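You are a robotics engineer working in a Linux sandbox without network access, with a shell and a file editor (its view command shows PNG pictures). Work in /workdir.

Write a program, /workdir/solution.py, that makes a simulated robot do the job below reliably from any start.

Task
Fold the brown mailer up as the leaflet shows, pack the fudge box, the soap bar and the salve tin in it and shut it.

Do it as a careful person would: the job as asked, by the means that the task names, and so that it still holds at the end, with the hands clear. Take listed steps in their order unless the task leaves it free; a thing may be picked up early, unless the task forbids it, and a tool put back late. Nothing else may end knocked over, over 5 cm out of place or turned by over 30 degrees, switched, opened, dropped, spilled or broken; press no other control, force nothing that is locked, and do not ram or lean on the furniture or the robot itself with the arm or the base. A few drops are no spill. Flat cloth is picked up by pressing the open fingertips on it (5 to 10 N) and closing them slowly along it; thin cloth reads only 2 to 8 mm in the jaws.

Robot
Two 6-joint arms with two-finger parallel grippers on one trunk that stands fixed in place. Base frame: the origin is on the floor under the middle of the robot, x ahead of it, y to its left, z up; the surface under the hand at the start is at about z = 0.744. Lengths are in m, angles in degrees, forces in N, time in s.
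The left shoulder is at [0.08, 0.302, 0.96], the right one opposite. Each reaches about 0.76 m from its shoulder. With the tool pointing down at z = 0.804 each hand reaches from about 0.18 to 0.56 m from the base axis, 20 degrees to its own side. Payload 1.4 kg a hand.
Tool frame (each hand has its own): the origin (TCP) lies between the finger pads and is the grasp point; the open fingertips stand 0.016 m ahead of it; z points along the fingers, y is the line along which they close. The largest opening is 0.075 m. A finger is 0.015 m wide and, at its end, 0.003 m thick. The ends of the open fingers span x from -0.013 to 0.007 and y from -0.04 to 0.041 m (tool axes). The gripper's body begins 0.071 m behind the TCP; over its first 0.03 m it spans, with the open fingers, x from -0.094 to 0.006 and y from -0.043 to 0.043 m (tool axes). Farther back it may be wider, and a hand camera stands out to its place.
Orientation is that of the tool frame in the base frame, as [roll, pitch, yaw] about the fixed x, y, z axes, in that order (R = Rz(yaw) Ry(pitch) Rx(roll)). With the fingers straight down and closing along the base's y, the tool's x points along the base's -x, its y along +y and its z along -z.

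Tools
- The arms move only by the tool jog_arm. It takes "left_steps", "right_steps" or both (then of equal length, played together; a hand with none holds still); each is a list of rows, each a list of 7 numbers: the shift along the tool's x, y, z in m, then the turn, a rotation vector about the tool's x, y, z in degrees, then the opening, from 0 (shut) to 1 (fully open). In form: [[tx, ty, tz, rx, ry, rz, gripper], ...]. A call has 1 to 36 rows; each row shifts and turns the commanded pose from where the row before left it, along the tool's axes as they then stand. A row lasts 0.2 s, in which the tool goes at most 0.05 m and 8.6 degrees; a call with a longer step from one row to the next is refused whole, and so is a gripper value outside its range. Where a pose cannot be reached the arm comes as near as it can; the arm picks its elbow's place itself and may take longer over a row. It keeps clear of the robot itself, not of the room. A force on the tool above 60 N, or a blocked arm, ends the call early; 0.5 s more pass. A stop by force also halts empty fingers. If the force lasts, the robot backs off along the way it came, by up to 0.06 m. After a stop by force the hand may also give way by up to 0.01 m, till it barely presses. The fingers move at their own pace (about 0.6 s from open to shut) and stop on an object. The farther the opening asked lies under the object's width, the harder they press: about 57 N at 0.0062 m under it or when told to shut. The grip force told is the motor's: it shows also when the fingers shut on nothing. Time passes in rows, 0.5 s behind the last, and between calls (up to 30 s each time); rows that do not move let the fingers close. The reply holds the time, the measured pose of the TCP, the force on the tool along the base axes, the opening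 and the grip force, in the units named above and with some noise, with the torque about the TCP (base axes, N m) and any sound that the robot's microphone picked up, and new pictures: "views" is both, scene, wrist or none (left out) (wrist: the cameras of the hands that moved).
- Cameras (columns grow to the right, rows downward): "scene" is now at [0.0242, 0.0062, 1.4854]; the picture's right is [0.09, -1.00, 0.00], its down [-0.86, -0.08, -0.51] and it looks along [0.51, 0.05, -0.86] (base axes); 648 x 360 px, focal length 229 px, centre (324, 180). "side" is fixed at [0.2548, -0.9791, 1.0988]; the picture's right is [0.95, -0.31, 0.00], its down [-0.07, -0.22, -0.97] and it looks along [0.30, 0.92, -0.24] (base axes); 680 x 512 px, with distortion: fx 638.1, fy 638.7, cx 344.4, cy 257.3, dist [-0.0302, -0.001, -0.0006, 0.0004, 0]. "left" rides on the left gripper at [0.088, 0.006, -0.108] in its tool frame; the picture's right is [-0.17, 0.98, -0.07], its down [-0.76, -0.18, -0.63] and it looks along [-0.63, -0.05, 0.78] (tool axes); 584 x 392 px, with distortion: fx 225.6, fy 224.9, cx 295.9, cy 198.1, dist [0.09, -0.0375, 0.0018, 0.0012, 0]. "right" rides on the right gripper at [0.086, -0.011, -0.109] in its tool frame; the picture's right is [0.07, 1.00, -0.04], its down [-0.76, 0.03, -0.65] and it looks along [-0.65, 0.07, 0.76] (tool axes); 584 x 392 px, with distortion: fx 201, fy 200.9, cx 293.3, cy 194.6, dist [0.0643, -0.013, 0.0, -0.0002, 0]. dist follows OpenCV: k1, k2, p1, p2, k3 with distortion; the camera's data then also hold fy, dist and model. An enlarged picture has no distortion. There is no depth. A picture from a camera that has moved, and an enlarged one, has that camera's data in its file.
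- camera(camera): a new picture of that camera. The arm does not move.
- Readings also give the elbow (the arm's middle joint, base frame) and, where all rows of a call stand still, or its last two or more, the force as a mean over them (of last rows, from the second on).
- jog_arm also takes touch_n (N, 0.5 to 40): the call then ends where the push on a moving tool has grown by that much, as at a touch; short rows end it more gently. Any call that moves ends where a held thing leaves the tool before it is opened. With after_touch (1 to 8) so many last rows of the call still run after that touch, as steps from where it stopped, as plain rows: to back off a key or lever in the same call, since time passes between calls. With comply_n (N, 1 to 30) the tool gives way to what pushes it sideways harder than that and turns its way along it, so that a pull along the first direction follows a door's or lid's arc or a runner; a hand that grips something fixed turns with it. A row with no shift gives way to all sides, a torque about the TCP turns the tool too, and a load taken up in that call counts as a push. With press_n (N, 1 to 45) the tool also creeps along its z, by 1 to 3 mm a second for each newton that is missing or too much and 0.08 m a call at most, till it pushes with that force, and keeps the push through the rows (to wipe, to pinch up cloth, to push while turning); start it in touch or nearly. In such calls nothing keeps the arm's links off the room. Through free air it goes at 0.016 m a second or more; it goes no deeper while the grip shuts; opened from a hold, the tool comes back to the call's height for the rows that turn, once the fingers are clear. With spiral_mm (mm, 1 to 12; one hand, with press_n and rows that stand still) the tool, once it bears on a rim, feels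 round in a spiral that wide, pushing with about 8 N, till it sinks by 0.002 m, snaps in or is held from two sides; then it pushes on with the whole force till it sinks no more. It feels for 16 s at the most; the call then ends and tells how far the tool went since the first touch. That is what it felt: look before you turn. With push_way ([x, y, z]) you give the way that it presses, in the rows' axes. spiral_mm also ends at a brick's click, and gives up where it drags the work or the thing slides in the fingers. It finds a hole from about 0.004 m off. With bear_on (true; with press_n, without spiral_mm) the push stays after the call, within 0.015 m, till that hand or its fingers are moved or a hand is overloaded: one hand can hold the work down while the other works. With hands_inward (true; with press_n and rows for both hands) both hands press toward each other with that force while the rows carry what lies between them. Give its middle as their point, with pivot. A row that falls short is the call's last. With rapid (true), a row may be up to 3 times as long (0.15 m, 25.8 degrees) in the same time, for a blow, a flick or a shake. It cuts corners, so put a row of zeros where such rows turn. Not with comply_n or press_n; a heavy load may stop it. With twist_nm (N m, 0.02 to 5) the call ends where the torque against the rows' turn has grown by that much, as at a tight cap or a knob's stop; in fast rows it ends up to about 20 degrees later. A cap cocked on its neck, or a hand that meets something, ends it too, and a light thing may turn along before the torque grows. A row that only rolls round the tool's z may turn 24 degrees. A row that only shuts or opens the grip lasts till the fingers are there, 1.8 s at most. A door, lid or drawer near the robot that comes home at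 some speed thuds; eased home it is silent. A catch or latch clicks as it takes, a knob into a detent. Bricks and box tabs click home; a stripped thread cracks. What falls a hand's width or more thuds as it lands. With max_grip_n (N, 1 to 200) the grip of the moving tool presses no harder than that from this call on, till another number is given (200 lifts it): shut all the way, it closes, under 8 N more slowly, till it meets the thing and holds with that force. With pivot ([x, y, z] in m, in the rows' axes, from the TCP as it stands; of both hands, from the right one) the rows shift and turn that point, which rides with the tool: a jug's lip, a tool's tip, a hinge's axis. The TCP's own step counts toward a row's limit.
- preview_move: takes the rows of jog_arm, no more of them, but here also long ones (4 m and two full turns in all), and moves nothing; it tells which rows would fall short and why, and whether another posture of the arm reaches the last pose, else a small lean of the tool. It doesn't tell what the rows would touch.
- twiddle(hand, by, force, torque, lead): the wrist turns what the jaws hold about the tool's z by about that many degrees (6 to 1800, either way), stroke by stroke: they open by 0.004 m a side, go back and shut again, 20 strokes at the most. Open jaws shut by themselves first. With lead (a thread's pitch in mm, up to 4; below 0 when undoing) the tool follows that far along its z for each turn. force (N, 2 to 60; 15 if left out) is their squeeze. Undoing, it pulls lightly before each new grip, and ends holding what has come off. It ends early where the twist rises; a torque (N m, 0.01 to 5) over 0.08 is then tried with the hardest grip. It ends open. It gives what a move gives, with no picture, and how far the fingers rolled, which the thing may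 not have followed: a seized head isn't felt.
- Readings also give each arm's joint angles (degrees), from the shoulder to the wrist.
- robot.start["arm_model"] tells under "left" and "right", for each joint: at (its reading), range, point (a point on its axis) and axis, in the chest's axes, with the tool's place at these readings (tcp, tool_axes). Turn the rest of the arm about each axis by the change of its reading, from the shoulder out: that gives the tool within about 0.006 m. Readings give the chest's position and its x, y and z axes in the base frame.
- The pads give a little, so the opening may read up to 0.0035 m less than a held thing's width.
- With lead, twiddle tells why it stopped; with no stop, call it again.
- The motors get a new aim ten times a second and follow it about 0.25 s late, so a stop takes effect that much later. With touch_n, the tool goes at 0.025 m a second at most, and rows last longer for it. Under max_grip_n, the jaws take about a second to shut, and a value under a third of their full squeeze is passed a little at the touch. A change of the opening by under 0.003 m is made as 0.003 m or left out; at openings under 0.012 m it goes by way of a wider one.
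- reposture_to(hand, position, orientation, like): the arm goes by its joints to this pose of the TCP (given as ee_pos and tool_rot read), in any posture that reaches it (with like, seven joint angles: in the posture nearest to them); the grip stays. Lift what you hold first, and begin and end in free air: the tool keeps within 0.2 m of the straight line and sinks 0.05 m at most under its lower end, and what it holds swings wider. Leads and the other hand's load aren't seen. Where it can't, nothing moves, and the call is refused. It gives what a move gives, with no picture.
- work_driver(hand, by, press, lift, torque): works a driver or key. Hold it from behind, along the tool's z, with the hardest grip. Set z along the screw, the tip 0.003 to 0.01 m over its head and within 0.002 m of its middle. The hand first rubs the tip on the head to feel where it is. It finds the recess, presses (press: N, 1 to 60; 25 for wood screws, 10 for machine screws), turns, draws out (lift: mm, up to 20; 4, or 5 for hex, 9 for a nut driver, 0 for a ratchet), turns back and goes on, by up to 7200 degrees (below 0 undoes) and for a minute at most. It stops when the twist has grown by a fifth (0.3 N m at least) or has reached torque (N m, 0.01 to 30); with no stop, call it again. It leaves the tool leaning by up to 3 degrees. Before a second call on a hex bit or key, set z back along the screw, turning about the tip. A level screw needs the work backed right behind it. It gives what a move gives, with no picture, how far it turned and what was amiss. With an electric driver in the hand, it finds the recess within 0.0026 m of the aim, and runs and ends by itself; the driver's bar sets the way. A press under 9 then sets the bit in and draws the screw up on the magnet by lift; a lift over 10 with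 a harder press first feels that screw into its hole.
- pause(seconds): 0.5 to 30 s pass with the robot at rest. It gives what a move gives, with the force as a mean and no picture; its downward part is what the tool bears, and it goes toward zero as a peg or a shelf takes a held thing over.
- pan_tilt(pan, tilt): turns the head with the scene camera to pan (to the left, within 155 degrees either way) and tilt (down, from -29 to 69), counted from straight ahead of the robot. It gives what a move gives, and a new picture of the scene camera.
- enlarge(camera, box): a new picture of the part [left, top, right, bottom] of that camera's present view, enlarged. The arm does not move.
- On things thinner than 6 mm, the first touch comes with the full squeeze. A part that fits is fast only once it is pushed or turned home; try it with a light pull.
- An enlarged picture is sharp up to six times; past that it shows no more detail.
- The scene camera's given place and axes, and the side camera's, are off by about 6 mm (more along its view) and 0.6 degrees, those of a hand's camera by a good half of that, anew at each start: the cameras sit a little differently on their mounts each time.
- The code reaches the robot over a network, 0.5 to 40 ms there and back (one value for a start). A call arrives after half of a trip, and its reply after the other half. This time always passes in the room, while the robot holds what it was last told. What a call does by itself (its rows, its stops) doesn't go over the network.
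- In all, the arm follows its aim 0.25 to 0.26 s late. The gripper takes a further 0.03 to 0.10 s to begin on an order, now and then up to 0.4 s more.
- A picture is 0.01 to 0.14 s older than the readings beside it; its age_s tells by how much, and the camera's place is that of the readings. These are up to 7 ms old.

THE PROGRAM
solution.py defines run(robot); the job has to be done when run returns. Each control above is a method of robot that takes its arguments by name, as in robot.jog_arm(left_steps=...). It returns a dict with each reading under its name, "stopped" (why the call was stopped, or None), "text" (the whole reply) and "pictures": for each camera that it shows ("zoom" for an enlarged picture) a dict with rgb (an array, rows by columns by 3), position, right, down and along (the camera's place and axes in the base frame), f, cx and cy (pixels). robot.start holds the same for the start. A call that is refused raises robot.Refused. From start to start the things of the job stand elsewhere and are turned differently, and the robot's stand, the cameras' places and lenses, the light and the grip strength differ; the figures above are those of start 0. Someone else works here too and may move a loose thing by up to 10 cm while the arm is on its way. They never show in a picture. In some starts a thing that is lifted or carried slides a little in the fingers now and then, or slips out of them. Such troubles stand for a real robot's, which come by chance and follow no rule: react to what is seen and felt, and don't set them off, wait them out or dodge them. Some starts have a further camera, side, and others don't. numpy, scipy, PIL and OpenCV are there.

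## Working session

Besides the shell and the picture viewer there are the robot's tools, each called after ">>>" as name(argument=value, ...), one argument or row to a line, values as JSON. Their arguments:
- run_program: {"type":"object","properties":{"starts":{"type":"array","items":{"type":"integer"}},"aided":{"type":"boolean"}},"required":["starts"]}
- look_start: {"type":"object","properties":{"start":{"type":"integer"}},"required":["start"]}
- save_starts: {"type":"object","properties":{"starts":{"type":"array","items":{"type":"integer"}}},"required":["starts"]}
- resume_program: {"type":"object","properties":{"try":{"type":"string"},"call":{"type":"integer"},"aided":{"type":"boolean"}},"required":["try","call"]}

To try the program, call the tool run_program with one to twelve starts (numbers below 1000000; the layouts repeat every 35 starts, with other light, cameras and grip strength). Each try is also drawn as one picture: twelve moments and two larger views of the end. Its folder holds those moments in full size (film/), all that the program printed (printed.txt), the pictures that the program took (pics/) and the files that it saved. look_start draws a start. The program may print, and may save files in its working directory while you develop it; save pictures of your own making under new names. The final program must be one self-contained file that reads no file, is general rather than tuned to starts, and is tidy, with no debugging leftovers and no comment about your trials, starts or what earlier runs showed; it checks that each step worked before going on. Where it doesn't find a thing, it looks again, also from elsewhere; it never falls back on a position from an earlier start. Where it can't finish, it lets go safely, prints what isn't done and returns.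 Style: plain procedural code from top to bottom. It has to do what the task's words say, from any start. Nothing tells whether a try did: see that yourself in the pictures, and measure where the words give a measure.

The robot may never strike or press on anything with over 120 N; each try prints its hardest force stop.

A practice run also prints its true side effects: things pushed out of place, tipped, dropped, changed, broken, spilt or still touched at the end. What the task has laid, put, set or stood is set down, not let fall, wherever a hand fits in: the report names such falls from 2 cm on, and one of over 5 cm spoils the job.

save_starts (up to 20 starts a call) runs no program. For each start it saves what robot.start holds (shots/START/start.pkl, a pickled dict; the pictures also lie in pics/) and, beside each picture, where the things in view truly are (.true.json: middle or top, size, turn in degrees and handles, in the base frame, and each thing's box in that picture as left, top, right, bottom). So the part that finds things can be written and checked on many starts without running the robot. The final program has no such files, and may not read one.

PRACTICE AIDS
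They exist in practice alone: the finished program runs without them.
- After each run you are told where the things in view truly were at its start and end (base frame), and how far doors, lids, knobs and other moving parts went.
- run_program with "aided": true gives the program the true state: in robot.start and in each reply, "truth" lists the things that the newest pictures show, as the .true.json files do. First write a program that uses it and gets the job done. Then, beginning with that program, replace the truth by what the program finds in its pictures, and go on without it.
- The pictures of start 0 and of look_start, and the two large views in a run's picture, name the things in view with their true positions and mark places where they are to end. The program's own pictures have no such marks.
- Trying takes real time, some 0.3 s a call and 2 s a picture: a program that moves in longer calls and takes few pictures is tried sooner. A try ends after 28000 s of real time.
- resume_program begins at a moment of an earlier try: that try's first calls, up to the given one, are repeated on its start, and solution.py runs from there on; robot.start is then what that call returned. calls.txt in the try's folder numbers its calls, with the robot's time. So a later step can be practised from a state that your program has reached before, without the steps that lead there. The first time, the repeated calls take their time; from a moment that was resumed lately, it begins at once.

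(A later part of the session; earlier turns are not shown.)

```bash
cd /workdir && cat src/a_base.py src/e_walls.py
```

```text
"""Fold the brown mailer, pack the fudge box, the soap bar and the salve tin in it, and shut it.

Poses are 4 x 4 matrices in metres. Places on the mailer are given in millimetres in its own frame: the origin
lies on the table under the middle of its floor, y points to the lid and z up.
"""
import re

import cv2
import numpy as np
from scipy.optimize import least_squares
from scipy.spatial.transform import Rotation

X, Y, Z = np.eye(3)
HANDS = ('left', 'right')
SIDE = {'left': 1.0, 'right': -1.0}
OTHER = {'left': 'right', 'right': 'left'}
state = {}


# ---------------------------------------------------------------- geometry

def mm(*values):
    return np.array(values, float) / 1000


def unit(v):
    v = np.asarray(v, float)
    return v / np.linalg.norm(v, axis=-1, keepdims=True)


def sin(degrees):
    return np.sin(np.radians(degrees))


def cos(degrees):
    return np.cos(np.radians(degrees))


def wrap(degrees):
    return (degrees + 180) % 360 - 180


def heading(v):
    return np.degrees(np.arctan2(v[1], v[0]))


def turn(axis, degrees):
    return cv2.Rodrigues(unit(axis) * np.radians(degrees))[0]


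def pose(place=(0, 0, 0), axes=np.eye(3)):
    T = np.eye(4)
    T[:3, :3], T[:3, 3] = axes, place
    return T


def nudge(v):
    """The pose made of a shift and a rotation vector."""
    return pose(v[:3], cv2.Rodrigues(np.array(v[3:], float))[0])


def inverse(T):
    return pose(-T[:3, :3].T @ T[:3, 3], T[:3, :3].T)


def carry(T, points):
    return np.asarray(points, float) @ T[:3, :3].T + T[:3, 3]


def about(point, axis, degrees):
    R = turn(axis, degrees)
    return pose(point - R @ point, R)


def axes(z, x=None, y=None):
    """Axes with the given z, and x or y as near as may be to the given one."""
    z = unit(z)
    x = np.cross(y, z) if x is None else np.asarray(x, float)
    x = unit(x - z * (z @ x))
    return np.c_[x, np.cross(z, x), z]


def offset(A, B):
    """The shift and the rotation vector that lead from pose A to pose B."""
    return B[:3, 3] - A[:3, 3], Rotation.from_matrix(B[:3, :3] @ A[:3, :3].T).as_rotvec()


def between(A, B, share):
    shift, spin = offset(A, B)
    return pose(A[:3, 3] + share * shift, cv2.Rodrigues(share * spin)[0] @ A[:3, :3])


def require(condition, trouble):
    if not condition:
        raise RuntimeError(trouble)


# ---------------------------------------------------------------- the arms

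LOWEST = np.array([-148, -88, 20, -88, 2, -118.0])
HIGHEST = np.array([173, 118, 175, 88, 178, 118.0])
STIFFNESS = np.array([80, 80, 80, 10, 10, 10.0])    # of the joints' servos, N m / rad
FLEX = 0.08                                         # what the links give, as a share of what the servos give
STICTION = np.array([0.2, 0.4, 0.3, 0.27, 0.23, 0.24])
TIP = mm(-3, 0, 16)
HAND_CORNERS = mm(*[(x, s * y, z) for s in (-1, 1) for x, y, z in (
    (-10, 40, 16), (4, 40, 16), (-100, 45, -46), (-94, 48, -87), (6, 48, -57), (108, 25, -115), (80, 25, -92))])
SHUT_HAND_CORNERS = mm(*[(x, s * y, z) for s in (-1, 1) for x, y, z in ((-100, 27, -57), (-94, 48, -73), (6, 48, -73))])


def links(hand, q):
    """The frames of the six joints and of the tool."""
    s = SIDE[hand]
    T, frames = np.eye(4), []
    for place, axis, angle in (((0.06, 0.3 * s, 0.96), Z, -s * q[0]), ((0.02, 0, 0), Y, q[1]),
                               ((0, 0, 0.264), Y, q[2] - 90), ((0.245, 0, 0.06), Y, q[3] - 90),
                               ((0, 0, -0.074), X, s * (q[4] - 90)), ((0, 0, 0), Z, s * q[5]),
                               ((-0.044, 0, -0.1663), Y, 180)):
        T = T @ pose(place, turn(axis, angle))
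        frames.append(T)
    return frames


def joint_angles(hand, T):
    """The joint angles of an ideal arm for a tool pose; a pose that is too far gives a straight elbow."""
    s = SIDE[hand]
    x, z = T[:3, 0], T[:3, 2]
    wrist = T[:3, 3] - 0.1663 * z - 0.044 * x - (0.06, 0.3 * s, 0.96)
    out = unit(wrist * (1, 1, 0))
    across = np.cross(Z, out)
    link = unit(z - across * (across @ z))
    end = wrist - 0.074 * link - 0.02 * out
    upper, fore = 0.264, np.hypot(0.245, 0.06)
    bend = np.arccos(np.clip((end @ end - upper ** 2 - fore ** 2) / (2 * upper * fore), -1, 1))
    shoulder = np.arctan2(end @ out, end[2]) - np.arctan2(fore * np.sin(bend), upper + fore * np.cos(bend))
    elbow = bend + np.arctan2(0.06, 0.245)
    pitch = np.arctan2(link @ out, link[2]) - shoulder - elbow
    unrolled = np.cross(across, link)
    roll = -s * np.arctan2(np.cross(unrolled, x) @ z, unrolled @ x)
    return wrap(np.degrees([-s * np.arctan2(out[1], out[0]), shoulder, elbow, pitch,
                            np.pi / 2 + s * np.arcsin(across @ z), roll]))


def torques(hand, frames, point, force):
    """The joint torques that a force at a point on the hand makes."""
    s = SIDE[hand]
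    spindles = [F[:3, :3] @ a for F, a in zip(frames, (-s * Z, Y, Y, Y, s * X, s * Z))]
    levers = [point - F[:3, 3] for F in frames[:6]]
    return (np.cross(levers, force) * spindles).sum(1)


def sag(hand, q):
    frames = links(hand, q)
    return FLEX * np.degrees(torques(hand, frames, carry(frames[5], mm(0, 0, -25)), -14 * Z) / STIFFNESS)


def true_pose(hand, q, arm):
    """Where the tool is when the joints read q, given the arm's calibration."""
    return arm['base'] @ links(hand, q + arm['zeros'] + sag(hand, q))[-1]


def true_angles(hand, T):
    return joint_angles(hand, inverse(state[hand]['base']) @ T)


def leeway(hand, T):
    """The room that a tool pose leaves: degrees to the nearest joint limit, or mm to the robot's own stand."""
    q = true_angles(hand, T) - state[hand]['zeros']
    frames = links(hand, q)
    balls = np.r_[carry(frames[-1], mm((0, 0, 0), (88, 0, -108), (-44, 0, -75), (-44, 0, -166))), [frames[3][:3, 3]]]
    clear = 1000 * np.linalg.norm(np.maximum(balls[:, ::2] - (0.145, 0.92), 0), axis=1) - (35, 38, 62, 55, 35)
    return min((q - LOWEST).min(), (HIGHEST - q).min(), clear.min())


def read_pose(hand):
    reply = state['reply']
    return pose(reply[hand + '_ee_pos'], Rotation.from_euler('xyz', reply[hand + '_tool_rot'], True).as_matrix())


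def tool_pose(hand):
    return true_pose(hand, joint_angles(hand, read_pose(hand)), state[hand])


def opening(hand):
    return state['reply'][hand + '_opening']


def tool_at(point, R, part=TIP):
    """The tool pose with axes R that puts a part of the hand on a point."""
    return pose(point - R @ part, R)


# ---------------------------------------------------------------- moving

def call(name, **arguments):
    reply = getattr(state['robot'], name)(**arguments)
    if 'left_ee_pos' in reply:
        state['reply'] = reply
        state['clicks'] += sum(line.count('click') for line in reply['text'].splitlines() if line.startswith('heard'))
    return reply


def stop(T, gap=None, force=(0, 0, 0), part=TIP):
    """A point of a path: the tool pose, the opening in mm, and the force that a part of the hand exerts there."""
    return {'pose': T, 'gap': gap, 'force': np.array(force, float), 'part': part}


def next_row(hand, aim):
    """The jog row to an aim. It leads the soft joints by what their friction and the wanted force take."""
    arm = state[hand]
    q = true_angles(hand, aim['pose'])
    arm['lead'] = np.clip(arm['lead'] + 2 * (q - true_angles(hand, arm['aim']['pose'])), -STICTION, STICTION)
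    frames = links(hand, q)
    load = torques(hand, frames, carry(frames[-1], aim['part']), aim['force'])
    q = q - arm['zeros'] - sag(hand, q) + arm['lead'] + (1 + FLEX) * np.degrees(load / STIFFNESS)
    order = links(hand, np.clip(q, LOWEST + 0.5, HIGHEST - 0.5))[-1]
    shift, spin = offset(np.eye(4), inverse(arm['order']) @ order)
    arm['order'], arm['aim'] = order, aim
    return [float(v) for v in (*shift, *np.degrees(spin), np.clip(aim['gap'] / 75, 0, 1))]


def settle(hand):
    """Order an arm to stay where it is, so that the pose from which its next rows count is known."""
    for _ in range(4):
        reply = state['reply']
        state[hand].update(order=read_pose(hand), aim=stop(tool_pose(hand), 1000 * opening(hand)), lead=np.zeros(6))
        try:
            call('reposture_to', hand=hand, position=reply[hand + '_ee_pos'], orientation=reply[hand + '_tool_rot'],
                 like=reply[hand + '_joint angles'])
            return
        except state['robot'].Refused:
            away = [*read_pose(hand)[:3, :3].T @ mm(10, 10 * SIDE[hand], 10), 0, 0, 0, np.clip(opening(hand) / 0.075, 0, 1)]
            call('jog_arm', **{hand + '_steps': [[float(v) for v in away]]})


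def move(paths, speed=0.2, spin=40, wait=0, **options):
    """Take one or both hands through their stops, in step. Returns False if the robot ended the move early."""
    aims = {hand: [state[hand]['aim']] for hand in paths}
    for hand, (aim,) in aims.items():
        if not aim['force'].any():
            state[hand]['lead'] += 2 * (true_angles(hand, aim['pose']) - true_angles(hand, tool_pose(hand)))
    for i in range(max(len(path) for path in paths.values())):
        legs = {hand: (aims[hand][-1], path[min(i, len(path) - 1)]) for hand, path in paths.items()}
        seconds = 0.2
        for a, b in legs.values():
            far, wide = np.linalg.norm(offset(a['pose'], b['pose']), axis=1)
            seconds = max(seconds, far / speed, np.degrees(wide) / spin, np.linalg.norm(b['force'] - a['force']) / 30)
        count = int(np.ceil(seconds / 0.2 - 0.05))
        for hand, (a, b) in legs.items():
            gap = a['gap'] if b['gap'] is None else b['gap']
            for u in np.arange(1, count + 1) / count:
                aims[hand].append(stop(between(a['pose'], b['pose'], u), a['gap'] + u * (gap - a['gap']),
                                       a['force'] + u * (b['force'] - a['force']),
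                                       a['part'] if a['force'].any() and not b['force'].any() else b['part']))
    aims = {hand: path[1:] + path[-1:] * round(wait / 0.2) for hand, path in aims.items()}
    while len(aims[next(iter(aims))]):
        rows = {hand + '_steps': [next_row(hand, aim) for aim in path[:36]] for hand, path in aims.items()}
        steps = np.concatenate(list(rows.values()))
        rapid = np.linalg.norm(steps[:, :3], axis=1).max() > 0.049 or np.linalg.norm(steps[:, 3:6], axis=1).max() > 8.5
        reply = call('jog_arm', **rows, **options, **({'rapid': True} if rapid else {}))
        done = 36
        for hand in paths:
            if reply['stopped'] or hand + ' hand out of reach' in reply['text']:
                settle(hand)
        require(all(float(far) < 0.03 for far in re.findall(r'short by ([\d.]+) m', reply['text'])), 'an arm fell short')
        if reply['stopped']:
            flap_gave = re.search(r'row (\d+).*held thing left', reply['stopped'])
            require(flap_gave, 'an arm was stopped on its way')
            if state['carrying']:
                return False
            done = int(flap_gave.group(1))
        aims = {hand: path[done:] or path[-1:] * bool(reply['stopped']) for hand, path in aims.items()}
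    return True


def set_gap(hand, gap, **options):
    """Open or shut a hand where it is, and wait till the fingers are there."""
    move({hand: [dict(state[hand]['aim'], gap=value) for value in (None, gap, gap)]}, **options)


def swing(hand, T, floor, gap=None, start=None):
    """Stops along the joints' direct way to a pose, raised where the hand would come below a height."""
    start = state[hand]['aim']['pose'] if start is None else start
    a, b = true_angles(hand, start), true_angles(hand, T)
    path = []
    for u in np.linspace(0, 1, 2 + int(np.abs(b - a).max() / 14))[1:-1]:
        P = state[hand]['base'] @ links(hand, a + u * (b - a))[-1]
        path.append(stop(pose(Z * max(0, floor - carry(P, HAND_CORNERS)[:, 2].min())) @ P, gap))
    return path + [stop(T, gap)]


def park():
    """Both arms swing out of the scene camera's view."""
    move({hand: swing(hand, state[hand]['base'] @ links(hand, [-65, 5, 85, 75, 90, 0])[-1], 0.9, 75)
          for hand in HANDS}, speed=0.5, spin=100)


def take_over(robot):
    state.clear()
    state.update(robot=robot, reply=robot.start, carrying=None, clicks=0, goods={}, packed={}, locked=[])
    for hand in HANDS:
        state[hand] = {'base': np.eye(4), 'zeros': np.zeros(6), 'mount': np.eye(4)}
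        settle(hand)


# ---------------------------------------------------------------- folding

CREASE = 1.15   # the moment that folds a crease, N m for each metre of it


def way(x, y, z):
    """A direction in the mailer's frame, as one in the room."""
    return state['mailer'][:3, :3] @ (x, y, z)


def leaning(across, along, camera):
    """Tool axes: the fingers point down, but by so many degrees toward the mailer's x and y."""
    return axes(way(sin(across), cos(across) * sin(along), -cos(across) * cos(along)), x=way(*camera, 0))


def crease_frame(name, along):
    """A frame on a crease of the floor: x points along the flat flap, away from the floor, and z up."""
    panel = PANELS[name]
    return state['mailer'] @ pose(panel['crease'] + np.abs(panel['axis']) * along / 1000, axes(Z, y=-panel['axis']))


def polar(radius, angle, behind=0.0):
    """In a crease's frame, the point so far out on a flap that is folded by the angle, and so far behind it."""
    return np.array([radius * cos(angle) + behind * sin(angle), 0, radius * sin(angle) - behind * cos(angle)])


def backed(T, far):
    """A tool pose, drawn back along the fingers by so many mm."""
    return T @ pose(mm(0, 0, -far))


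def press_on(hand, T, newtons, gap=0, floor=85):
    """Hold the mailer down with the fingertips. Far from the shoulder they lean out, so that the elbow stays bent."""
    tip = carry(T, TIP)
    for _ in range(12):
        if true_angles(hand, T)[2] < 42:
            T = about(tip, np.cross(tip - (0.06, 0.3 * SIDE[hand], 0), Z), 1) @ T
    travel({hand: backed(T, floor / -T[2, 2])}, floor=floor, gap=gap)
    move({hand: [stop(backed(T, 12)), stop(backed(T, 3)), stop(T), stop(T, force=4 * T[:3, 2]),
                 stop(T, force=3 * T[:3, 2] - 4 * Z), stop(T, force=-newtons * Z)]}, speed=0.15)


def let_go(*hands):
    """Hands stop pressing, draw back and stand by."""
    aims = {hand: state[hand]['aim'] for hand in hands}
    move({hand: [dict(aim, force=0.15 * aim['force']), stop(aim['pose']), stop(backed(aim['pose'], 90))]
          for hand, aim in aims.items()}, speed=0.15)
    stand_by(*hands)


def work(hand, path, **options):
    """One hand goes through its stops while the other, which holds the mailer, braces against its push."""
    hold = state[OTHER[hand]]['aim']
    return move({hand: path, OTHER[hand]: [dict(hold, force=hold['force'] * Z - 0.75 * s['force'] * (1, 1, 0))
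                                           for s in path]}, **options)


def felt(hand):
    """Where the working part of a hand is, with the links bent by the force that it exerts."""
    aim, q = state[hand]['aim'], true_angles(hand, tool_pose(hand))
    frames = links(hand, q)
    bent = FLEX * np.degrees(torques(hand, frames, carry(frames[-1], aim['part']), aim['force']) / STIFFNESS)
    return carry(state[hand]['base'] @ links(hand, q - bent)[-1], aim['part'])


def lag(hand):
    """The way from where the working part of a hand is to where it should be."""
    return carry(state[hand]['aim']['pose'], state[hand]['aim']['part']) - felt(hand)


def steer(hand, path, size):
    """Work along a path a few stops at a time, and each time push by as much more as the hand lags."""
    extra = np.zeros(3)
    for i in range(0, len(path), size):
        work(hand, [dict(s, force=s['force'] + extra) for s in path[i:i + size]])
        extra = np.clip(extra + 110 * lag(hand), -4, 4)


def pad(R, toward, gap):
    """The end of the pad of that finger which lies toward a direction."""
    return TIP + mm(0, np.sign(R[:, 1] @ toward) * gap / 2, 0)


def pushed_to(hand, frame):
    """The angle of a flap that the hand is pushing, and how many mm from its crease."""
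    x, _, z = carry(inverse(frame), felt(hand))
    return np.degrees(np.arctan2(z, x)), 1000 * np.hypot(x, z)


def lift_flap(hand, flap, top, tool):
    """Start a flat flap's fold: a fingertip is pushed against its cut edge and takes it along by friction."""
    frame, length = flap['frame'], flap['reach'](0)
    need = 1000 * flap['moment'] / length
    push = 2.5 + 2 * need

    def touch(place, force=(0, 0, 0), angle=0):
        R = tool(angle)
        part = pad(R, frame[:3, 0], 75)
        return stop(tool_at(carry(frame, mm(*place)), R, part), 75, frame[:3, :3] @ force, part)

    def arc(angle, along, across, tilt):
        return touch(polar(length, angle, 1.5), polar(-along, angle, -across), tilt)

    above = touch((length + 16, 0, 50))
    travel({hand: above['pose']}, floor=50, gap=75)
    for _ in range(4):
        move({hand: [above] + [touch((length + 16, 0, z)) for z in (12, 5, 1, -3, -6)]}, speed=0.1)
        work(hand, [touch((length + 16 - 6 * f, 0, -1.5), (-f, 0, -4)) for f in (1, 2)]
             + [touch((length, 0, -1.5), (-f, 0, -5)) for f in np.linspace(3, push, 5)]
             + [arc(a, push, need * a / 9, a) for a in (0, 5)])
        aim, reached, radius = 5, 0, pushed_to(hand, frame)[1]
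        while reached < top - 5 and aim < top + 35 and radius > length - 15:
            steps = np.arange(1.25 * (top - reached), 0, -7)[::-1]
            work(hand, [arc(aim + a, push, need, reached + 0.7 * a) for a in steps], wait=0.6)
            aim, (reached, radius) = aim + steps[-1], pushed_to(hand, frame)
            where(hand, f'{aim:.0f} {reached:.0f}')
        if radius > length - 15 and reached < top + 30:
            work(hand, [arc(aim - u * (aim - 0.6 * reached), push * (1 - u), need * (1 - u), top) for u in (0.25, 0.5, 0.75, 1)]
                 + [touch(polar(length, 0.6 * reached, 1.5) + (15, 0, 0), angle=top)])
            return True
        work(hand, [stop(raised(tool_pose(hand), 40))])
    return False


def push_flap(flap, angle, load=1.0, clear=0.0):
    """The stop at which shut fingers, reaching behind a flap's edge, hold it folded by the angle."""
    frame, depth, R = flap['frame'], flap['depth'], flap['tool'](angle)
    tilt = np.degrees(np.arctan2(-R[:, 2] @ frame[:3, 0], -R[2, 2]))
    up = depth if angle + tilt < 98 else 0
    part = pad(R, -frame[:3, 0], 4 + 0.3 * up) - mm(0, 0, up)
    radius = flap['reach'](angle) - depth + up
    need = load * 1000 * flap['moment'] / radius
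    slant = max(85 - angle - tilt, np.interp(angle, (95, 120, 145, 165), (0, 22, 22, 3)))
    return dict(stop(tool_at(carry(frame, mm(*polar(radius, angle, 1.5) + clear * X)), R, part), 0,
                frame[:3, :3] @ polar(-need * sin(slant) / cos(slant), angle, -need), part), folds={flap['name']: angle})


def scoop_flap(hand, flap, top, now=12):
    """Shut fingers go down beside a flap that stands off the table, get under its edge and push it over."""
    low = max(np.degrees((flap['depth'] + 1.5) / flap['reach'](0)), now - 15)
    beside = push_flap(flap, low, 0, 14)
    move({hand: [stop(raised(beside['pose'], 38))]})
    set_gap(hand, 0)
    move({hand: [stop(raised(beside['pose'], 8)), beside, beside, push_flap(flap, low, 0)]})
    work(hand, [push_flap(flap, a, np.clip((a - now + 12) / 30, 0, 1)) for a in np.arange(top, low, -6)[::-1]])


def crush_wall(hand, wall, top):
    """Press a wall down to an angle and keep it there a while, so that it springs back no farther than upright."""
    load, kept = 2.4, 0
    work(hand, [push_flap(wall, a, np.interp(a, (134, 150), (1.1, load))) for a in np.linspace(136, top, 6)])
    for _ in range(20):
        short = top - pushed_to(hand, wall['frame'])[0]
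        load, kept = np.clip(load + np.clip(0.15 * short, -1, 0.6), 1.5, 8.5), kept + (short < 2.5)
        if kept <= 5:
            work(hand, [push_flap(wall, top, load)], wait=0.4)
    some('front','back','lid','tuck')
    work(hand, [push_flap({**wall, 'reach': lambda a: wall['reach'](top)}, a, np.interp(a, (90, 135, 160), (0, 0.6, 2)))
                for a in range(top - 5, 62, -5)])


def fold_front_wall():
    for _ in range(5):
        now = state['folds']['front wall']
        if now > 84:
            return
        wall = {'name': 'front wall', 'frame': crease_frame('front wall', 20), 'moment': 0.25, 'depth': 14,
                'reach': lambda a: 64.6, 'tool': lambda a: leaning(0, np.interp(a, (90, 150), (30, 15)), (-1, 0))}
        press_on('left', tool_at(on(10, 30, 3), leaning(0, -45, (-1, 0))), 26)
        travel({'right': tool_at(on(20, -120, 70), wall['tool'](0))}, floor=60)
        if now > 11 or lift_flap('right', wall, 42, lambda a: leaning(0, np.clip(a, 6, 30), (-1, 0))):
            some('front wall')
            scoop_flap('right', wall, 130, max(now, 12))
            crush_wall('right', wall, 156)
        let_go(*HANDS)
        observe({'front wall': 93, 'left front ear': -40, 'right front ear': -40})
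    require(False, 'the front wall does not stay up')


def raise_back_wall():
    """Flat fingers get under the tuck flap, bring the lid and the back wall up by it, and slide down to the wall."""
    frame = crease_frame('back wall', 0)
    x, _, z = 1000 * carry(inverse(frame) @ panel_poses(state['mailer'], state['folds'])['tuck'], mm(0, 296.7, 1.5))
    edge, now = np.hypot(x, z), state['folds']['back wall']
    track = ((0, edge + 20), (1, edge - 8), (4, edge - 14), (9, edge - 24), (14, edge - 36), (20, edge - 43),
             (32, edge - 38), (90, edge - 38), (110, 160), (122, 110), (133, 54))
    wall = {'name': 'back wall', 'frame': frame, 'moment': 0.24, 'depth': 0, 'reach': lambda a: np.interp(a, *zip(*track)),
            'tool': lambda a: leaning(np.interp(a, (0, 40, 100, 135), (15, 35, 35, 8)),
                                      -np.interp(a, (1, 10, 30, 128, 150), (48, 58, 58, 22, 15)), (-1, 0))}
    angles = [a for a in (1, 4, 9, 14, *range(20, 99, 6), *range(103, 134, 3)) if a > now - 14]
    first = push_flap(wall, angles[0], 0, 28)
    travel({'left': pose(way(0, 0.002 * max(0, now - 10), 0.04)) @ first['pose']}, floor=45)
    set_gap('left', 0)
    work('left', [first, first] + [push_flap(wall, a, np.clip((a - now) / 40, 0, 1)) for a in angles])
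    crush_wall('left', wall, 155)


def fold_back_wall():
    for _ in range(6):
        if state['folds']['back wall'] > 84:
            return
        if astray(wall_place()) > 2.5:
            shift_mailer('right', wall_place())
        folds = state['folds']
        if 4 * folds['back wall'] + 3 * folds['lid'] + folds['tuck'] < 14:
            press_on('right', tool_at(on(10, 150, 3), leaning(5, 40, (-1, 0))), 26, floor=90)
            lift_flap('left', {'frame': crease_frame('tuck', 0), 'reach': lambda a: 58.1, 'moment': 0.25}, 42,
                      lambda a: leaning(0, -np.clip(a, 6, 30), (-1, 0)))
            lift_off(*HANDS)
            stand_by(*HANDS)
            observe({'tuck': 20})
        press_on('right', tool_at(on(209, -15, 3), leaning(4, 23, (-0.18, -1))), 30, gap=38, floor=90)
        raise_back_wall()
        let_go(*HANDS)
        observe({'back wall': 90, 'left back ear': -20, 'right back ear': -20, 'lid': -2})
    require(False, 'the back wall does not stay up')


def shift_mailer(hand, goal):
    """Take the mailer by its standing front wall and slide it to a pose."""
    grip = panel_poses(np.eye(4), state['folds'])['front wall'] @ tool_at(mm(25, -103, 1.5), axes(Y, x=-X))
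    travel({hand: backed(state['mailer'] @ grip, 50)}, floor=90, gap=30)
    move({hand: [stop(state['mailer'] @ grip)]}, speed=0.1)
    set_gap(hand, 0, max_grip_n=15)
    move({hand: [stop(between(state['mailer'], goal, u) @ grip) for u in np.linspace(0.2, 1, 5)]}, speed=0.1, spin=30)
    set_gap(hand, 30, max_grip_n=200)
    move({hand: [stop(backed(goal @ grip, 50))]}, speed=0.1)
    state['mailer'] = goal
    stand_by(hand)
    observe({name: angle for name, angle in state['folds'].items() if 'ear' in name})


def behind(name, spot, angle, newtons, R, clear=0):
    """The stop at which shut fingertips, behind a spot of a flap, hold it folded by the angle."""
    P = panel_poses(state['mailer'], {**state['folds'], name: angle})[name]
    return dict(stop(tool_at(carry(P, mm(*spot, -3 - clear)), R), 0, newtons * P[:3, 2]), folds={name: angle})


def from_side(hand, forward, lean, roll):
    """Tool axes that lean out to the hand's side of the mailer, swung toward its front and rolled about the fingers."""
    out = way(ACROSS[hand] * cos(forward), -sin(forward), 0)
    z = -out * sin(lean) - Z * cos(lean)
    return turn(z, ACROSS[hand] * roll) @ axes(z, x=out)


def fold_ear(hand, end, top):
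    s, name = ACROSS[hand], f'{hand} {end} ear'
    spot, now = (s * 140, ALONG[end] * 74), state['folds'][name]
    now = now if now > 50 else -abs(now)
    stances = {'front': ((-20, 60, -3), (55, 46, 45), (64, 57, 3)), 'back': ((8, 16, 47), (55, 55, 52), (90, 87, 97))}[end]

    def at(angle, newtons=0.0, clear=0):
        return behind(name, spot, angle, newtons, from_side(hand, *[np.interp(angle, (-45, 45, 140), v) for v in stances]), clear)

    first, last = at(now, clear=27), at(55)
    outside = pose(way(s * 0.045, 0, 0.01))
    travel({hand: pose(way(s * 0.04, 0, 0.04)) @ first['pose']}, floor=65, gap=0)
    work(hand, [stop(pose(way(s * 0.02, 0, 0.01)) @ first['pose']), first]
         + [at(a, 1.7 * min(1, (a - now) / 40)) for a in np.linspace(now, top, 18)], wait=4)
    some(hand + ' ' + end, 't wall', 'k wall')
    work(hand, [at(a) for a in np.linspace(top - 10, 55, 7)]
         + [stop(outside @ last['pose']), stop(raised(outside @ last['pose'], 50))])
```

```bash
cd /workdir && sed -n '/def fold_ear(/,$p' src/e_walls.py | tail -n +20; cat src/f_sides.py src/g_pack.py src/h_lid.py src/i_run.py
```

```text
def slide(hand, goal):
    """The hand that grips the front wall brings the mailer to a pose, and bears down on it there."""
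    path = [stop(state[hand]['aim']['pose'])]
    if astray(goal) > 0.6:
        path += [stop(between(state['mailer'], goal, u) @ inverse(state['mailer']) @ path[0]['pose']) for u in (0.5, 1, 1)]
        state['mailer'] = goal
    move({hand: path + [dict(path[-1], force=-24 * Z)]}, speed=0.1, spin=30)
    observe({'front wall': 91})


def hold_front(hand):
    """Grip the front wall near one end, and hold it upright."""
    s = ACROSS[hand]
    upright = tool_at(on(s * 55, -58.5, 40), leaning(-s * 32, -1, (s, 0)))
    grip = pose(way(0, -0.05 * cos(state['folds']['front wall']), 0)) @ upright
    travel({hand: backed(grip, 55)}, floor=85, gap=30)
    move({hand: [stop(backed(grip, 8)), stop(grip), stop(upright, 12)]}, speed=0.1, max_grip_n=40)
    set_gap(hand, 0)
    slide(hand, box_place())


def release(hand):
    grip = state[hand]['aim']['pose']
    move({hand: [stop(grip)]})
    set_gap(hand, 30, max_grip_n=200)
    move({hand: [stop(backed(grip, 20)), stop(backed(grip, 70))]}, speed=0.15)
    stand_by(*HANDS)
    observe({})


def right_back_wall(hand):
    """Nudge the back wall upright, by a wing of the lid."""
    s, R, now = ACROSS[hand], from_side(hand, 0, 55, 0), state['folds']['back wall']

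    def at(angle, x=131):
        wing = panel_poses(state['mailer'], {**state['folds'], 'back wall': angle})['lid']
        return stop(tool_at(carry(wing, mm(s * x, 186, -6)), R))

    travel({hand: at(now - 11, 175)['pose']}, gap=0)
    work(hand, [at(a) for a in (now - 11, now - 2, 83, 85, 86.5, 87.5, 87.5, 87.5, 81)] + [at(79, 175)], speed=0.08)
    stand_by(hand)
    observe({'back wall': 87})


def set_ears(hand):
    """Fold in those ears of a side that stand out, the back one first, while the other hand holds the front wall."""
    for end, top in (('back', 152), ('front', 148)):
        name = f'{hand} {end} ear'
        near_leaflet = name == 'right back ear' and look_up('room', carry(box_place(), mm(240, 0, 0))) < 0.2
        place = box_place(0.38, -98) if near_leaflet else box_place()
        for more in (0, 4, 8):
            if state['folds'][name] < 84:
                if astray(place) > 1.5:
                    slide(OTHER[hand], place)
                fold_ear(hand, end, top + more)
                stand_by(hand)
                observe({name: 87, 'back wall': state['folds']['back wall']})
        require(state['folds'][name] > 79, f'the {name} does not stay in')


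def fold_ears():
    if astray(box_place()) > 8:
        shift_mailer('right', box_place(yaw=-70))
    for hand in ('right', 'left'):
        hold_front(OTHER[hand])
        set_ears(hand)
        release(OTHER[hand])


ROLL_AT, ROLL_PITCH = 20, 40     # where along a side wall the hand rolls it, and how far it leans off the lid


def raise_side(hand):
    s, name = ACROSS[hand], hand + ' outer wall'
    for _ in range(4):
        set_ears(hand)
        for _ in range(3):
            if state['folds']['back wall'] < 85:
                right_back_wall(hand)
        if sum(state['folds'][f'{hand} {part}'] for part in ('outer wall', 'wall top', 'inner wall')) < 12:
            lift_flap(hand, {'frame': crease_frame(hand + ' wall top', -31), 'reach': lambda a: 72.7, 'moment': 0.17}, 45,
                      lambda a: leaning(-s * np.clip(a, 6, 25), np.interp(a, (3, 45), (4, 20)), (0, -1)))
        else:
            travel({hand: tool_at(on(s * 255, ROLL_AT, 70), leaning(-s * 27, ROLL_PITCH, (0, -1)))}, floor=70)
        some(hand)
        scoop_flap(hand, {'name': name, 'frame': crease_frame(name, ROLL_AT), 'moment': 0.15, 'depth': 16,
                          'reach': lambda a: np.interp(a, (8, 26, 70, 100), (133, 121, 124, 128)),
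                          'tool': lambda a: leaning(-s * np.interp(a, (50, 100), (27, 20)), ROLL_PITCH, (0, -1))}, 100)
        place = state['mailer']
        observe({name: 88, hand + ' wall top': 15, hand + ' inner wall': 15})
        if state['folds'][name] > 60:
            state['mailer'] = place
            return
        let_go(hand)
        observe({joint: 75 * ('ear' in joint) for joint in JOINTS if hand in joint})
    require(False, f'the {name} does not come up')


def side_stop(hand, point, tilt, gap, force=(0, 0, 0), back=0):
    """The stop that puts the inner fingertip on a point, given in the frame of the side's floor crease."""
    frame, R = crease_frame(hand + ' outer wall', ROLL_AT), leaning(-ACROSS[hand] * tilt, ROLL_PITCH + 2, (0, -1))
    part = pad(R, -frame[:3, 0], gap + back)
    return stop(tool_at(carry(frame, mm(*point)), R, part), gap, frame[:3, :3] @ force, part)


def roll_side(hand):
    """One finger rolls the inner wall over the ears and down, while the other keeps the outer wall up."""
    path = []
    for fold in [*range(34, 131, 6), *range(134, 167, 4)]:
        point = polar(65, 90) + polar(6.9, np.interp(fold, (30, 130), (100, 155))) + polar(47, 90 + fold, 1.5)
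        pull = np.interp(fold, (80, 125, 160), (0, 0.6, 0))
        path.append(side_stop(hand, point, np.interp(fold, (30, 90), (20, 0)),
                              np.interp(fold, (40, 75, 110, 130), (0, 66, 66, 6 - point[0])),
                              np.interp(fold, (20, 45), (1.5, 2.6)) * polar(pull, 90 + fold, -1),
                              np.interp(fold, (70, 110), (5, 0))))
    work(hand, path + [side_stop(hand, (-19, 0, 21), -a, 26 + a / 2, (3, 0, 0)) for a in (3, 7, 10)], wait=0.2)
    look(hand)


def latch_side(hand):
    """The palm presses on the wall's top while the fingers shut and open again, which leads the tabs into their slots."""
    def palm(gap, newtons, tilt=0, height=17):
        tip = on(ACROSS[hand] * (95.5 - max(0, gap - 9) / 2), ROLL_AT + 9, height)
        return stop(tool_at(tip, leaning(ACROSS[hand] * tilt, 46, (0, -1))), gap, newtons * way(0, 0.06, -1), mm(6, 0, -71))

    before = state['clicks']
    work(hand, [side_stop(hand, (-9, 0, 24), 0, 13, (1, 0, 0)), palm(13, 4, height=21), palm(13, 10)])
    for grip, shutting, pressing, tilt in ((9, 20, 25, 0), (18, 24, 27, 0), (9, 10, 28, 0), (30, 24, 30, 5), (12, 14, 32, -3)):
        if state['clicks'] < before + 2:
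            work(hand, [palm(13, shutting), palm(13, shutting), palm(0, shutting, tilt)], wait=1.2, max_grip_n=grip)
            look(hand)
            work(hand, [palm(0, pressing), palm(14, pressing)], wait=1.4)
            look(hand)
    free = palm(26, 0, height=26)
    work(hand, [palm(26, 3), free, stop(raised(backed(free['pose'], 40), 45))], max_grip_n=200)
    require(state['clicks'] > before, f'the tabs of the {hand} wall did not click home')


def fold_sides():
    """Each side wall is raised, rolled over the ears and latched."""
    for hand in [hand for hand in HANDS if hand + ' wall top' not in state['locked']]:
        hold_front(OTHER[hand])
        raise_side(hand)
        roll_side(hand)
        latch_side(hand)
        state['locked'] += [name for name in JOINTS if hand in name and 'wing' not in name]
        state['folds'].update(dict.fromkeys(state['locked'], 90))
        release(OTHER[hand])
        some(hand)
    state['locked'] += ['front wall', 'back wall']
    state['folds'].update(dict.fromkeys(state['locked'], 90))


# ---------------------------------------------------------------- packing

SIDE_IN_BOX = {'fudge box': -1, 'soap bar': 1, 'salve tin': 0}


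def look_inside():
    """See which of the goods are in the box, and between which corners, in mm, each of them lies."""
    observe({})
    picture, camera = close_up(on(0, 0, 30), 0.11)
    x, y = np.meshgrid(np.arange(-92, 93), np.arange(-58, 59))
    points = carry(state['mailer'], np.stack([x, y, 0 * x + 23], -1) / 1000)
    rgb = cv2.blur(colours_at(picture, pixels(picture, camera, points)), (3, 3))
    card = np.median(colours_at(picture, pixels(picture, camera, [[on(a, 57, 52) for a in range(-70, 71)]]))[0], 0)
    hue, green, light = np.moveaxis(tints(rgb, card) - tints(card, card), 2, 0)
    state['packed'], free = {}, light > -0.9
    for name, mask in (('soap bar', (green > 0.15) & (hue < 0.2)), ('salve tin', (hue > 0.33) & (light > 0)),
                       ('fudge box', (hue < -0.11) & (light > -0.3))):
        mask = cv2.morphologyEx(cv2.morphologyEx(np.uint8(mask & free), cv2.MORPH_CLOSE, disc(4)), cv2.MORPH_OPEN, disc(4)) > 0
        if mask.sum() > 400:
            state['packed'][name], free = np.percentile(np.c_[x[mask], y[mask]], (0.1, 99.9), 0), free & ~mask


def berth(name):
    """Where an item lies in the box, in mm from the middle: the tin between the others, and all clear of the wings."""
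    fudge, soap, tin = (1000 * state['goods'][kind]['size'][1] for kind in GOODS)
    half, packed = min(79.5, (fudge + soap + tin + 22) / 2), state['packed']
    if name == 'salve tin':
        return np.clip((packed['fudge box'][1, 0] + packed['soap bar'][0, 0]) / 2, -20, 20) if len(packed) == 2 else 0
    return fudge / 2 - half if name == 'fudge box' else half - soap / 2


def inside_box(name, inward=0, up=0):
    """The tool pose that brings an item to the box's floor. The hand leans off the near wall, so one edge lands first."""
    s = SIDE_IN_BOX[name]
    x = berth(name) - s * inward
    level = grip_pose(state['mailer'] @ pose(mm(x, 1, 3) + TALL * Z, turn(Z, 90)), PACKING_PITCH[0])
    return raised(about(on(x - 500 * s * state['goods'][name]['size'][1], 0, 3), way(0, -1, 0), 16 * s) @ level, up)


def put_in(name):
    """Bring an item into the box, unless it isn't gripped or slips out on the way."""
    taken = pick_up(name, PACKING_PITCH)
    if taken is None:
        return
    hand = taken[0]
    if fly(hand, aside(hand, inside_box(name, 14, 35))):
        observe({})
        over = pose(way(0, -0.02, 0)) @ inside_box(name, 14, 78)
        way_down = [inside_box(name, *at) for at in ((14, 76), (14, 72), (14, 68), (12, 50), (8, 34), (3, 28))]
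        if move({hand: [stop(T) for T in [aside(hand, over), over] + way_down]}, wait=0.4):
            look(hand)
            aim = pose(0.7 * lag(hand) * (1, 1, 0))
            set_down(hand, aim @ inside_box(name), 12, 5)
            where(hand)
            move({hand: [stop(aim @ T) for T in way_down[:1:-1] + [over]]})
            stand_by(hand)
            return
    open_and_rise(hand, 50)
    stand_by(hand)


def draw_in(hand):
    """Shut fingertips go down by the wall on the hand's side, and draw the goods clear of where the wing comes down."""
    s = ACROSS[hand]
    R = turn(way(0, -s, 0), 19) @ leaning(0, PACKING_PITCH[0], (0, -1))
    path = [tool_at(on(s * x, 7, z), R) for x, z in ((70, 85), (72, 65), (83, 44), (88, 34), (88, 26), (88, 18), (86, 15),
                                                     (82, 15), (79, 15), (79, 15), (83, 20), (83, 36))]
    over = pose(way(0, -0.02, 0)) @ path[0]
    travel({hand: over}, gap=0)
    move({hand: [stop(T) for T in path + path[1::-1] + [over]]}, speed=0.1)
    stand_by(hand)


def pack_goods():
    look_inside()
    for name in GOODS:
        for _ in range(7):
            if name in state['packed']:
                break
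            if astray(box_place()) > 2:
                hold_front('right')
                release('right')
            find_item(name)
            if choose_grip(name, state['goods'][name]['pose'], PACKING_PITCH) is None:
                put_aside(name)
            else:
                put_in(name)
                look_inside(); inbox()
        require(name in state['packed'], f'the {name} cannot be packed')
    for hand in HANDS * 2:
        if max((ACROSS[hand] * corners[:, 0]).max() for corners in state['packed'].values()) > 80.5:
            draw_in(hand)
            look_inside(); inbox()


# ---------------------------------------------------------------- shutting

def fold_wing(hand, top=158):
    """One finger brings the wing round, the other backs the lid, and they squeeze the crease till it stays."""
    s, name, R = ACROSS[hand], hand + ' wing', from_side(hand, 0, 60, 0)

    def at(angle, load=1.0, clear=0):
        load = load * min(1, angle / 18)
        folds = {'lid': state['folds']['lid'] + 12 * load * max(0, cos(angle)), name: angle}
        poses = panel_poses(state['mailer'], {**state['folds'], **folds})
        point = carry(poses[name], mm(s * 126, 182, -clear))
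        gap = 1000 * carry(inverse(poses['lid']), point)[2] + np.interp(angle, (0, 60, 100, 130), (0, 20, 14, 0))
        force = 3.1 * load * (poses[name][:3, 2] - way(0, 1, 0) * max(0, -cos(angle)))
        part = pad(R, way(0, -1, 0), max(gap, 0) + np.interp(angle, (10, 110), (8, 0)))
        return dict(stop(tool_at(point, R, part), max(gap, 0), force, part), folds=folds)

    outside = pose(way(s * 0.045, 0, 0.015))
    travel({hand: outside @ at(0, 0, 25)['pose']}, gap=0)
    work(hand, [at(0, 0, 25)] + [at(a) for a in np.linspace(0, 60, 11)]); look(hand)
    work(hand, [at(a) for a in np.linspace(66, 108, 8)]); look(hand)
    work(hand, [at(a) for a in np.linspace(114, top, 8)], wait=4); look(hand)
    work(hand, [at(a, np.interp(a, (90, top), (0, 0.6))) for a in np.linspace(top - 10, 55, 9)]
         + [stop(outside @ at(55, 0)['pose'])])


def fold_wings():
    for hand in ('right', 'left'):
        name = hand + ' wing'
        for _ in range(3):
            if state['folds'][name] < 84:
                hold_front(OTHER[hand])
                fold_wing(hand)
                stand_by(hand)
                observe({name: 93})
                release(OTHER[hand])
        require(state['folds'][name] > 80, f'the {name} does not stay folded')


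def tuck_stop(hand, lid, tuck, load=1.0, clear=0):
    """The stop at which shut fingers, on the tuck flap's edge or face, hold the lid and the flap at their angles."""
    s, folds = ACROSS[hand], {'lid': lid, 'tuck': tuck}
    poses = panel_poses(state['mailer'], {**state['folds'], **folds})
    R = leaning(0, np.interp(lid + tuck, (100, 170), (84, 50)), (s, 0))
    up = 20 if lid + tuck < 96 else 0
    part = pad(R, -Z, np.interp(lid + tuck, (110, 170), (4, 0)) + 0.3 * up) - mm(0, 0, up)
    point = carry(poses['tuck'], mm(0, 276.7 + up, 0)) + mm(0, 0, clear)
    levers = [np.cross(way(1, 0, 0), point - carry(poses[name], PANELS[name]['crease'])) for name in folds]
    moments = (0.2 * np.clip(lid / 18, 0, 1), 0.23 * np.clip((tuck - state['folds']['tuck']) / 18, 0, 1))
    force = load * np.linalg.lstsq(levers, moments, rcond=None)[0]
    return dict(stop(tool_at(point, R, part), 0, force, part), folds=folds)


def bend_tuck(hand):
    """Level fingers press on the edge of the upright tuck flap, which bends it and leaves the lid standing."""
    lid, tuck = state['folds']['lid'], state['folds']['tuck']
    travel({hand: tuck_stop(hand, lid, tuck, 0, 35)['pose']}, floor=150, gap=0)
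    work(hand, [tuck_stop(hand, lid, tuck, 0, c) for c in (15, 7, 2)]
         + [tuck_stop(hand, np.interp(a, (60, 110), (lid, 8)), a, 0.8) for a in np.arange(tuck, 113, 4)], wait=2)
    look2(hand)
    work(hand, [tuck_stop(hand, a / 20, a, (a - 50) / 120) for a in range(100, 49, -10)] + [tuck_stop(hand, 0, 50, 0, 35)])


def cage_stop(hand, lid, tuck, wider=0.0):
    """The stop at which one fingertip on the tuck flap and one behind the lid hold both at their angles."""
    s, folds = ACROSS[hand], {'lid': lid, 'tuck': tuck}
    poses = panel_poses(state['mailer'], {**state['folds'], **folds})
    R = leaning(-s * 40, np.clip(lid + tuck / 2 - 88, 0, 30), (s, 0))
    point = carry(poses['tuck'], mm(-s * 40, 274, 0))
    gap = 1000 * carry(inverse(poses['lid']), point)[2] / abs(R[:, 1] @ poses['lid'][:3, 2]) + wider
    on_tuck = 3.8 * min(1, (tuck - state['folds']['tuck']) / 45)
    on_lid = max(0, np.interp(lid, (50, 66), (2.1, 3.3)) * min(1, (lid - state['folds']['lid']) / 20) - on_tuck * (0.42 + 1.35 * cos(tuck)))
    part = pad(R, way(0, -1, 0), gap) + mm(6, 0, 0)
    force = on_tuck * poses['tuck'][:3, 2] + on_lid * poses['lid'][:3, 2]
    return dict(stop(tool_at(point, R, part), gap, force, part), folds=folds)


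def tuck_in(hand):
    lid, tuck = state['folds']['lid'], state['folds']['tuck']
    first = cage_stop(hand, lid, tuck, 14)
    travel({hand: raised(first['pose'], 35)}, floor=150, gap=first['gap'])
    work(hand, [dict(first, pose=raised(first['pose'], 8))]
         + [cage_stop(hand, lid + u * (50 - lid), tuck + 8, 14 - 10 * u) for u in np.linspace(0, 1, 12)], wait=0.4)
    steer(hand, [cage_stop(hand, 50, a) for a in (*np.linspace(tuck + 12, 117, 12), *[117] * 3)]
          + [cage_stop(hand, a, 115) for a in range(52, 69, 2)], 3)
    look2(hand)
    last = state[hand]['aim']
    R = last['pose'][:3, :3]
    spot = carry(inverse(panel_poses(state['mailer'], {**state['folds'], 'lid': 68})['lid']) @ last['pose'],
                 pad(R, way(0, 1, 0), last['gap']) + mm(6, 0, 0))

    def pressing(angle, gap, newtons):
        P = panel_poses(state['mailer'], {**state['folds'], 'lid': angle})['lid']
        R = leaning(-ACROSS[hand] * 40, np.interp(angle, (68, 88), (30, 0)), (ACROSS[hand], 0))
        part = pad(R, way(0, 1, 0), gap) + mm(6, 0, 0)
        return dict(stop(tool_at(carry(P, spot), R, part), gap, newtons * P[:3, 2], part), folds={'lid': angle, 'tuck': 100})

    work(hand, [pressing(68, g, 3) for g in (48, 54, 60)])
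    work(hand, [pressing(a, 60, 3) for a in range(70, 91, 2)] + [pressing(90, 60, f) for f in (6, 9, 12)], wait=5)
    look2(hand)
    work(hand, [pressing(90, 60, 2), pressing(85, 60, 0), pressing(60, 60, 0)], wait=2)


def press_lid(hand):
    """Shut fingertips press a lid home whose tuck flap is already inside."""
    def at(angle):
        return tool_at(carry(panel_poses(state['mailer'], {**state['folds'], 'lid': angle})['lid'], mm(0, 215, 0)),
                       leaning(-ACROSS[hand] * 20, 0, (0, -1)))

    press_on(hand, at(state['folds']['lid']), 4, floor=45)
    move({hand: [stop(at(90), force=-4 * Z), stop(at(90), force=-12 * Z)]}, speed=0.03, wait=5)
    let_go(hand)


def see_lid(hand):
    """See how far the lid is shut. From above that can't be told, so a hand's camera looks from the side."""
    travel({hand: tool_at(on(ACROSS[hand] * 120, -45, 220), from_side(hand, 22, 30, 0))}, gap=75)
    move({hand: [state[hand]['aim']]}, wait=0.4, views='wrist')
    shut = {'lid': 90, 'tuck': 88}
    state['folds'].update(lid=20, tuck=60)
    state['folds'] = fit_mailer(*hand_camera(hand), shut, {'x', 'y', 'yaw', *JOINTS} - set(shut))[1]
    print('side view',F('lid'),F('tuck')); pickle.dump((hand_camera(hand),{k:v for k,v in state.items() if k not in('robot','inside','room','scene')}),open(f"H_{DEV['n']}.pkl",'wb')); some('lid','tuck')
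    park()


def shut_lid():
    for attempt in range(4):
        if state['folds']['lid'] > 20:
            see_lid('right')
        if state['folds']['lid'] > 86:
            return
        require(attempt < 3, 'the lid does not stay shut')
        if state['folds']['lid'] > 62:
            press_lid('right')
        else:
            press_on('left', tool_at(on(-95, 0, 68.5), leaning(33, 5, (0, -1))), 28, floor=45)
            for _ in range(3):
                if state['folds']['tuck'] < 52 and state['folds']['lid'] < 20:
                    bend_tuck('right')
                    stand_by('right')
                    observe({'tuck': 65})
            require(state['folds']['tuck'] > 45, 'the tuck flap does not stay bent')
            tuck_in('right')
            let_go(*HANDS)
        observe({'lid': 90, 'tuck': 88})


# ---------------------------------------------------------------- the job

def get_ready():
    park()
    survey()
    for hand in HANDS:
        calibrate(hand)
    chart_table()


def retreat():
    """After trouble, the hands stop pressing, put back what they carry, let go and leave the work."""
    for hand in HANDS:
        settle(hand)
    if state['carrying']:
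        hand, grip = state['carrying']
        T = state[hand]['aim']['pose'].copy()
        T[2, 3] = state['table'] + 0.1
        if move({hand: [stop(T), stop(aside(hand, T))]}) and fly(hand, raised(grip, 40)):
            set_down(hand, grip)
        state['carrying'] = None
    for hand in HANDS:
        set_gap(hand, max(26, 1000 * opening(hand)), max_grip_n=200)
        if np.linalg.norm(carry(tool_pose(hand), TIP) - on(0, 30, 60)) < 0.27:
            let_go(hand)
    park()


STEPS = (
    (get_ready, 'finding the flat mailer'),
    (clear_table, 'making room for it'),
    (lay_square, 'laying it square'),
    (fold_front_wall, 'raising the front wall'),
    (fold_back_wall, 'raising the back wall'),
    (fold_ears, 'folding the ears in'),
    (fold_sides, 'rolling the side walls over them'),
    (pack_goods, 'packing the goods'),
    (fold_wings, "folding the lid's wings"),
    (shut_lid, 'shutting the lid'),
)


def run(robot):
    take_over(robot)
    done, setbacks = 0, 0
    while done < len(STEPS) and setbacks < 3:
        try:
            if setbacks and done > 2:
                observe(dict(state['folds']))
            STEPS[done][0]()
            done, setbacks = done + 1, 0
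        except (RuntimeError, robot.Refused) as trouble:
            print(f'Trouble in {STEPS[done][1]}: {trouble}')
            setbacks += 1
            try:
                retreat()
            except (RuntimeError, robot.Refused) as trouble:
                print(f'Trouble in drawing back: {trouble}')
    if done < len(STEPS):
        print('Not done: ' + ', '.join(words for _, words in STEPS[done:]) + '.')
```

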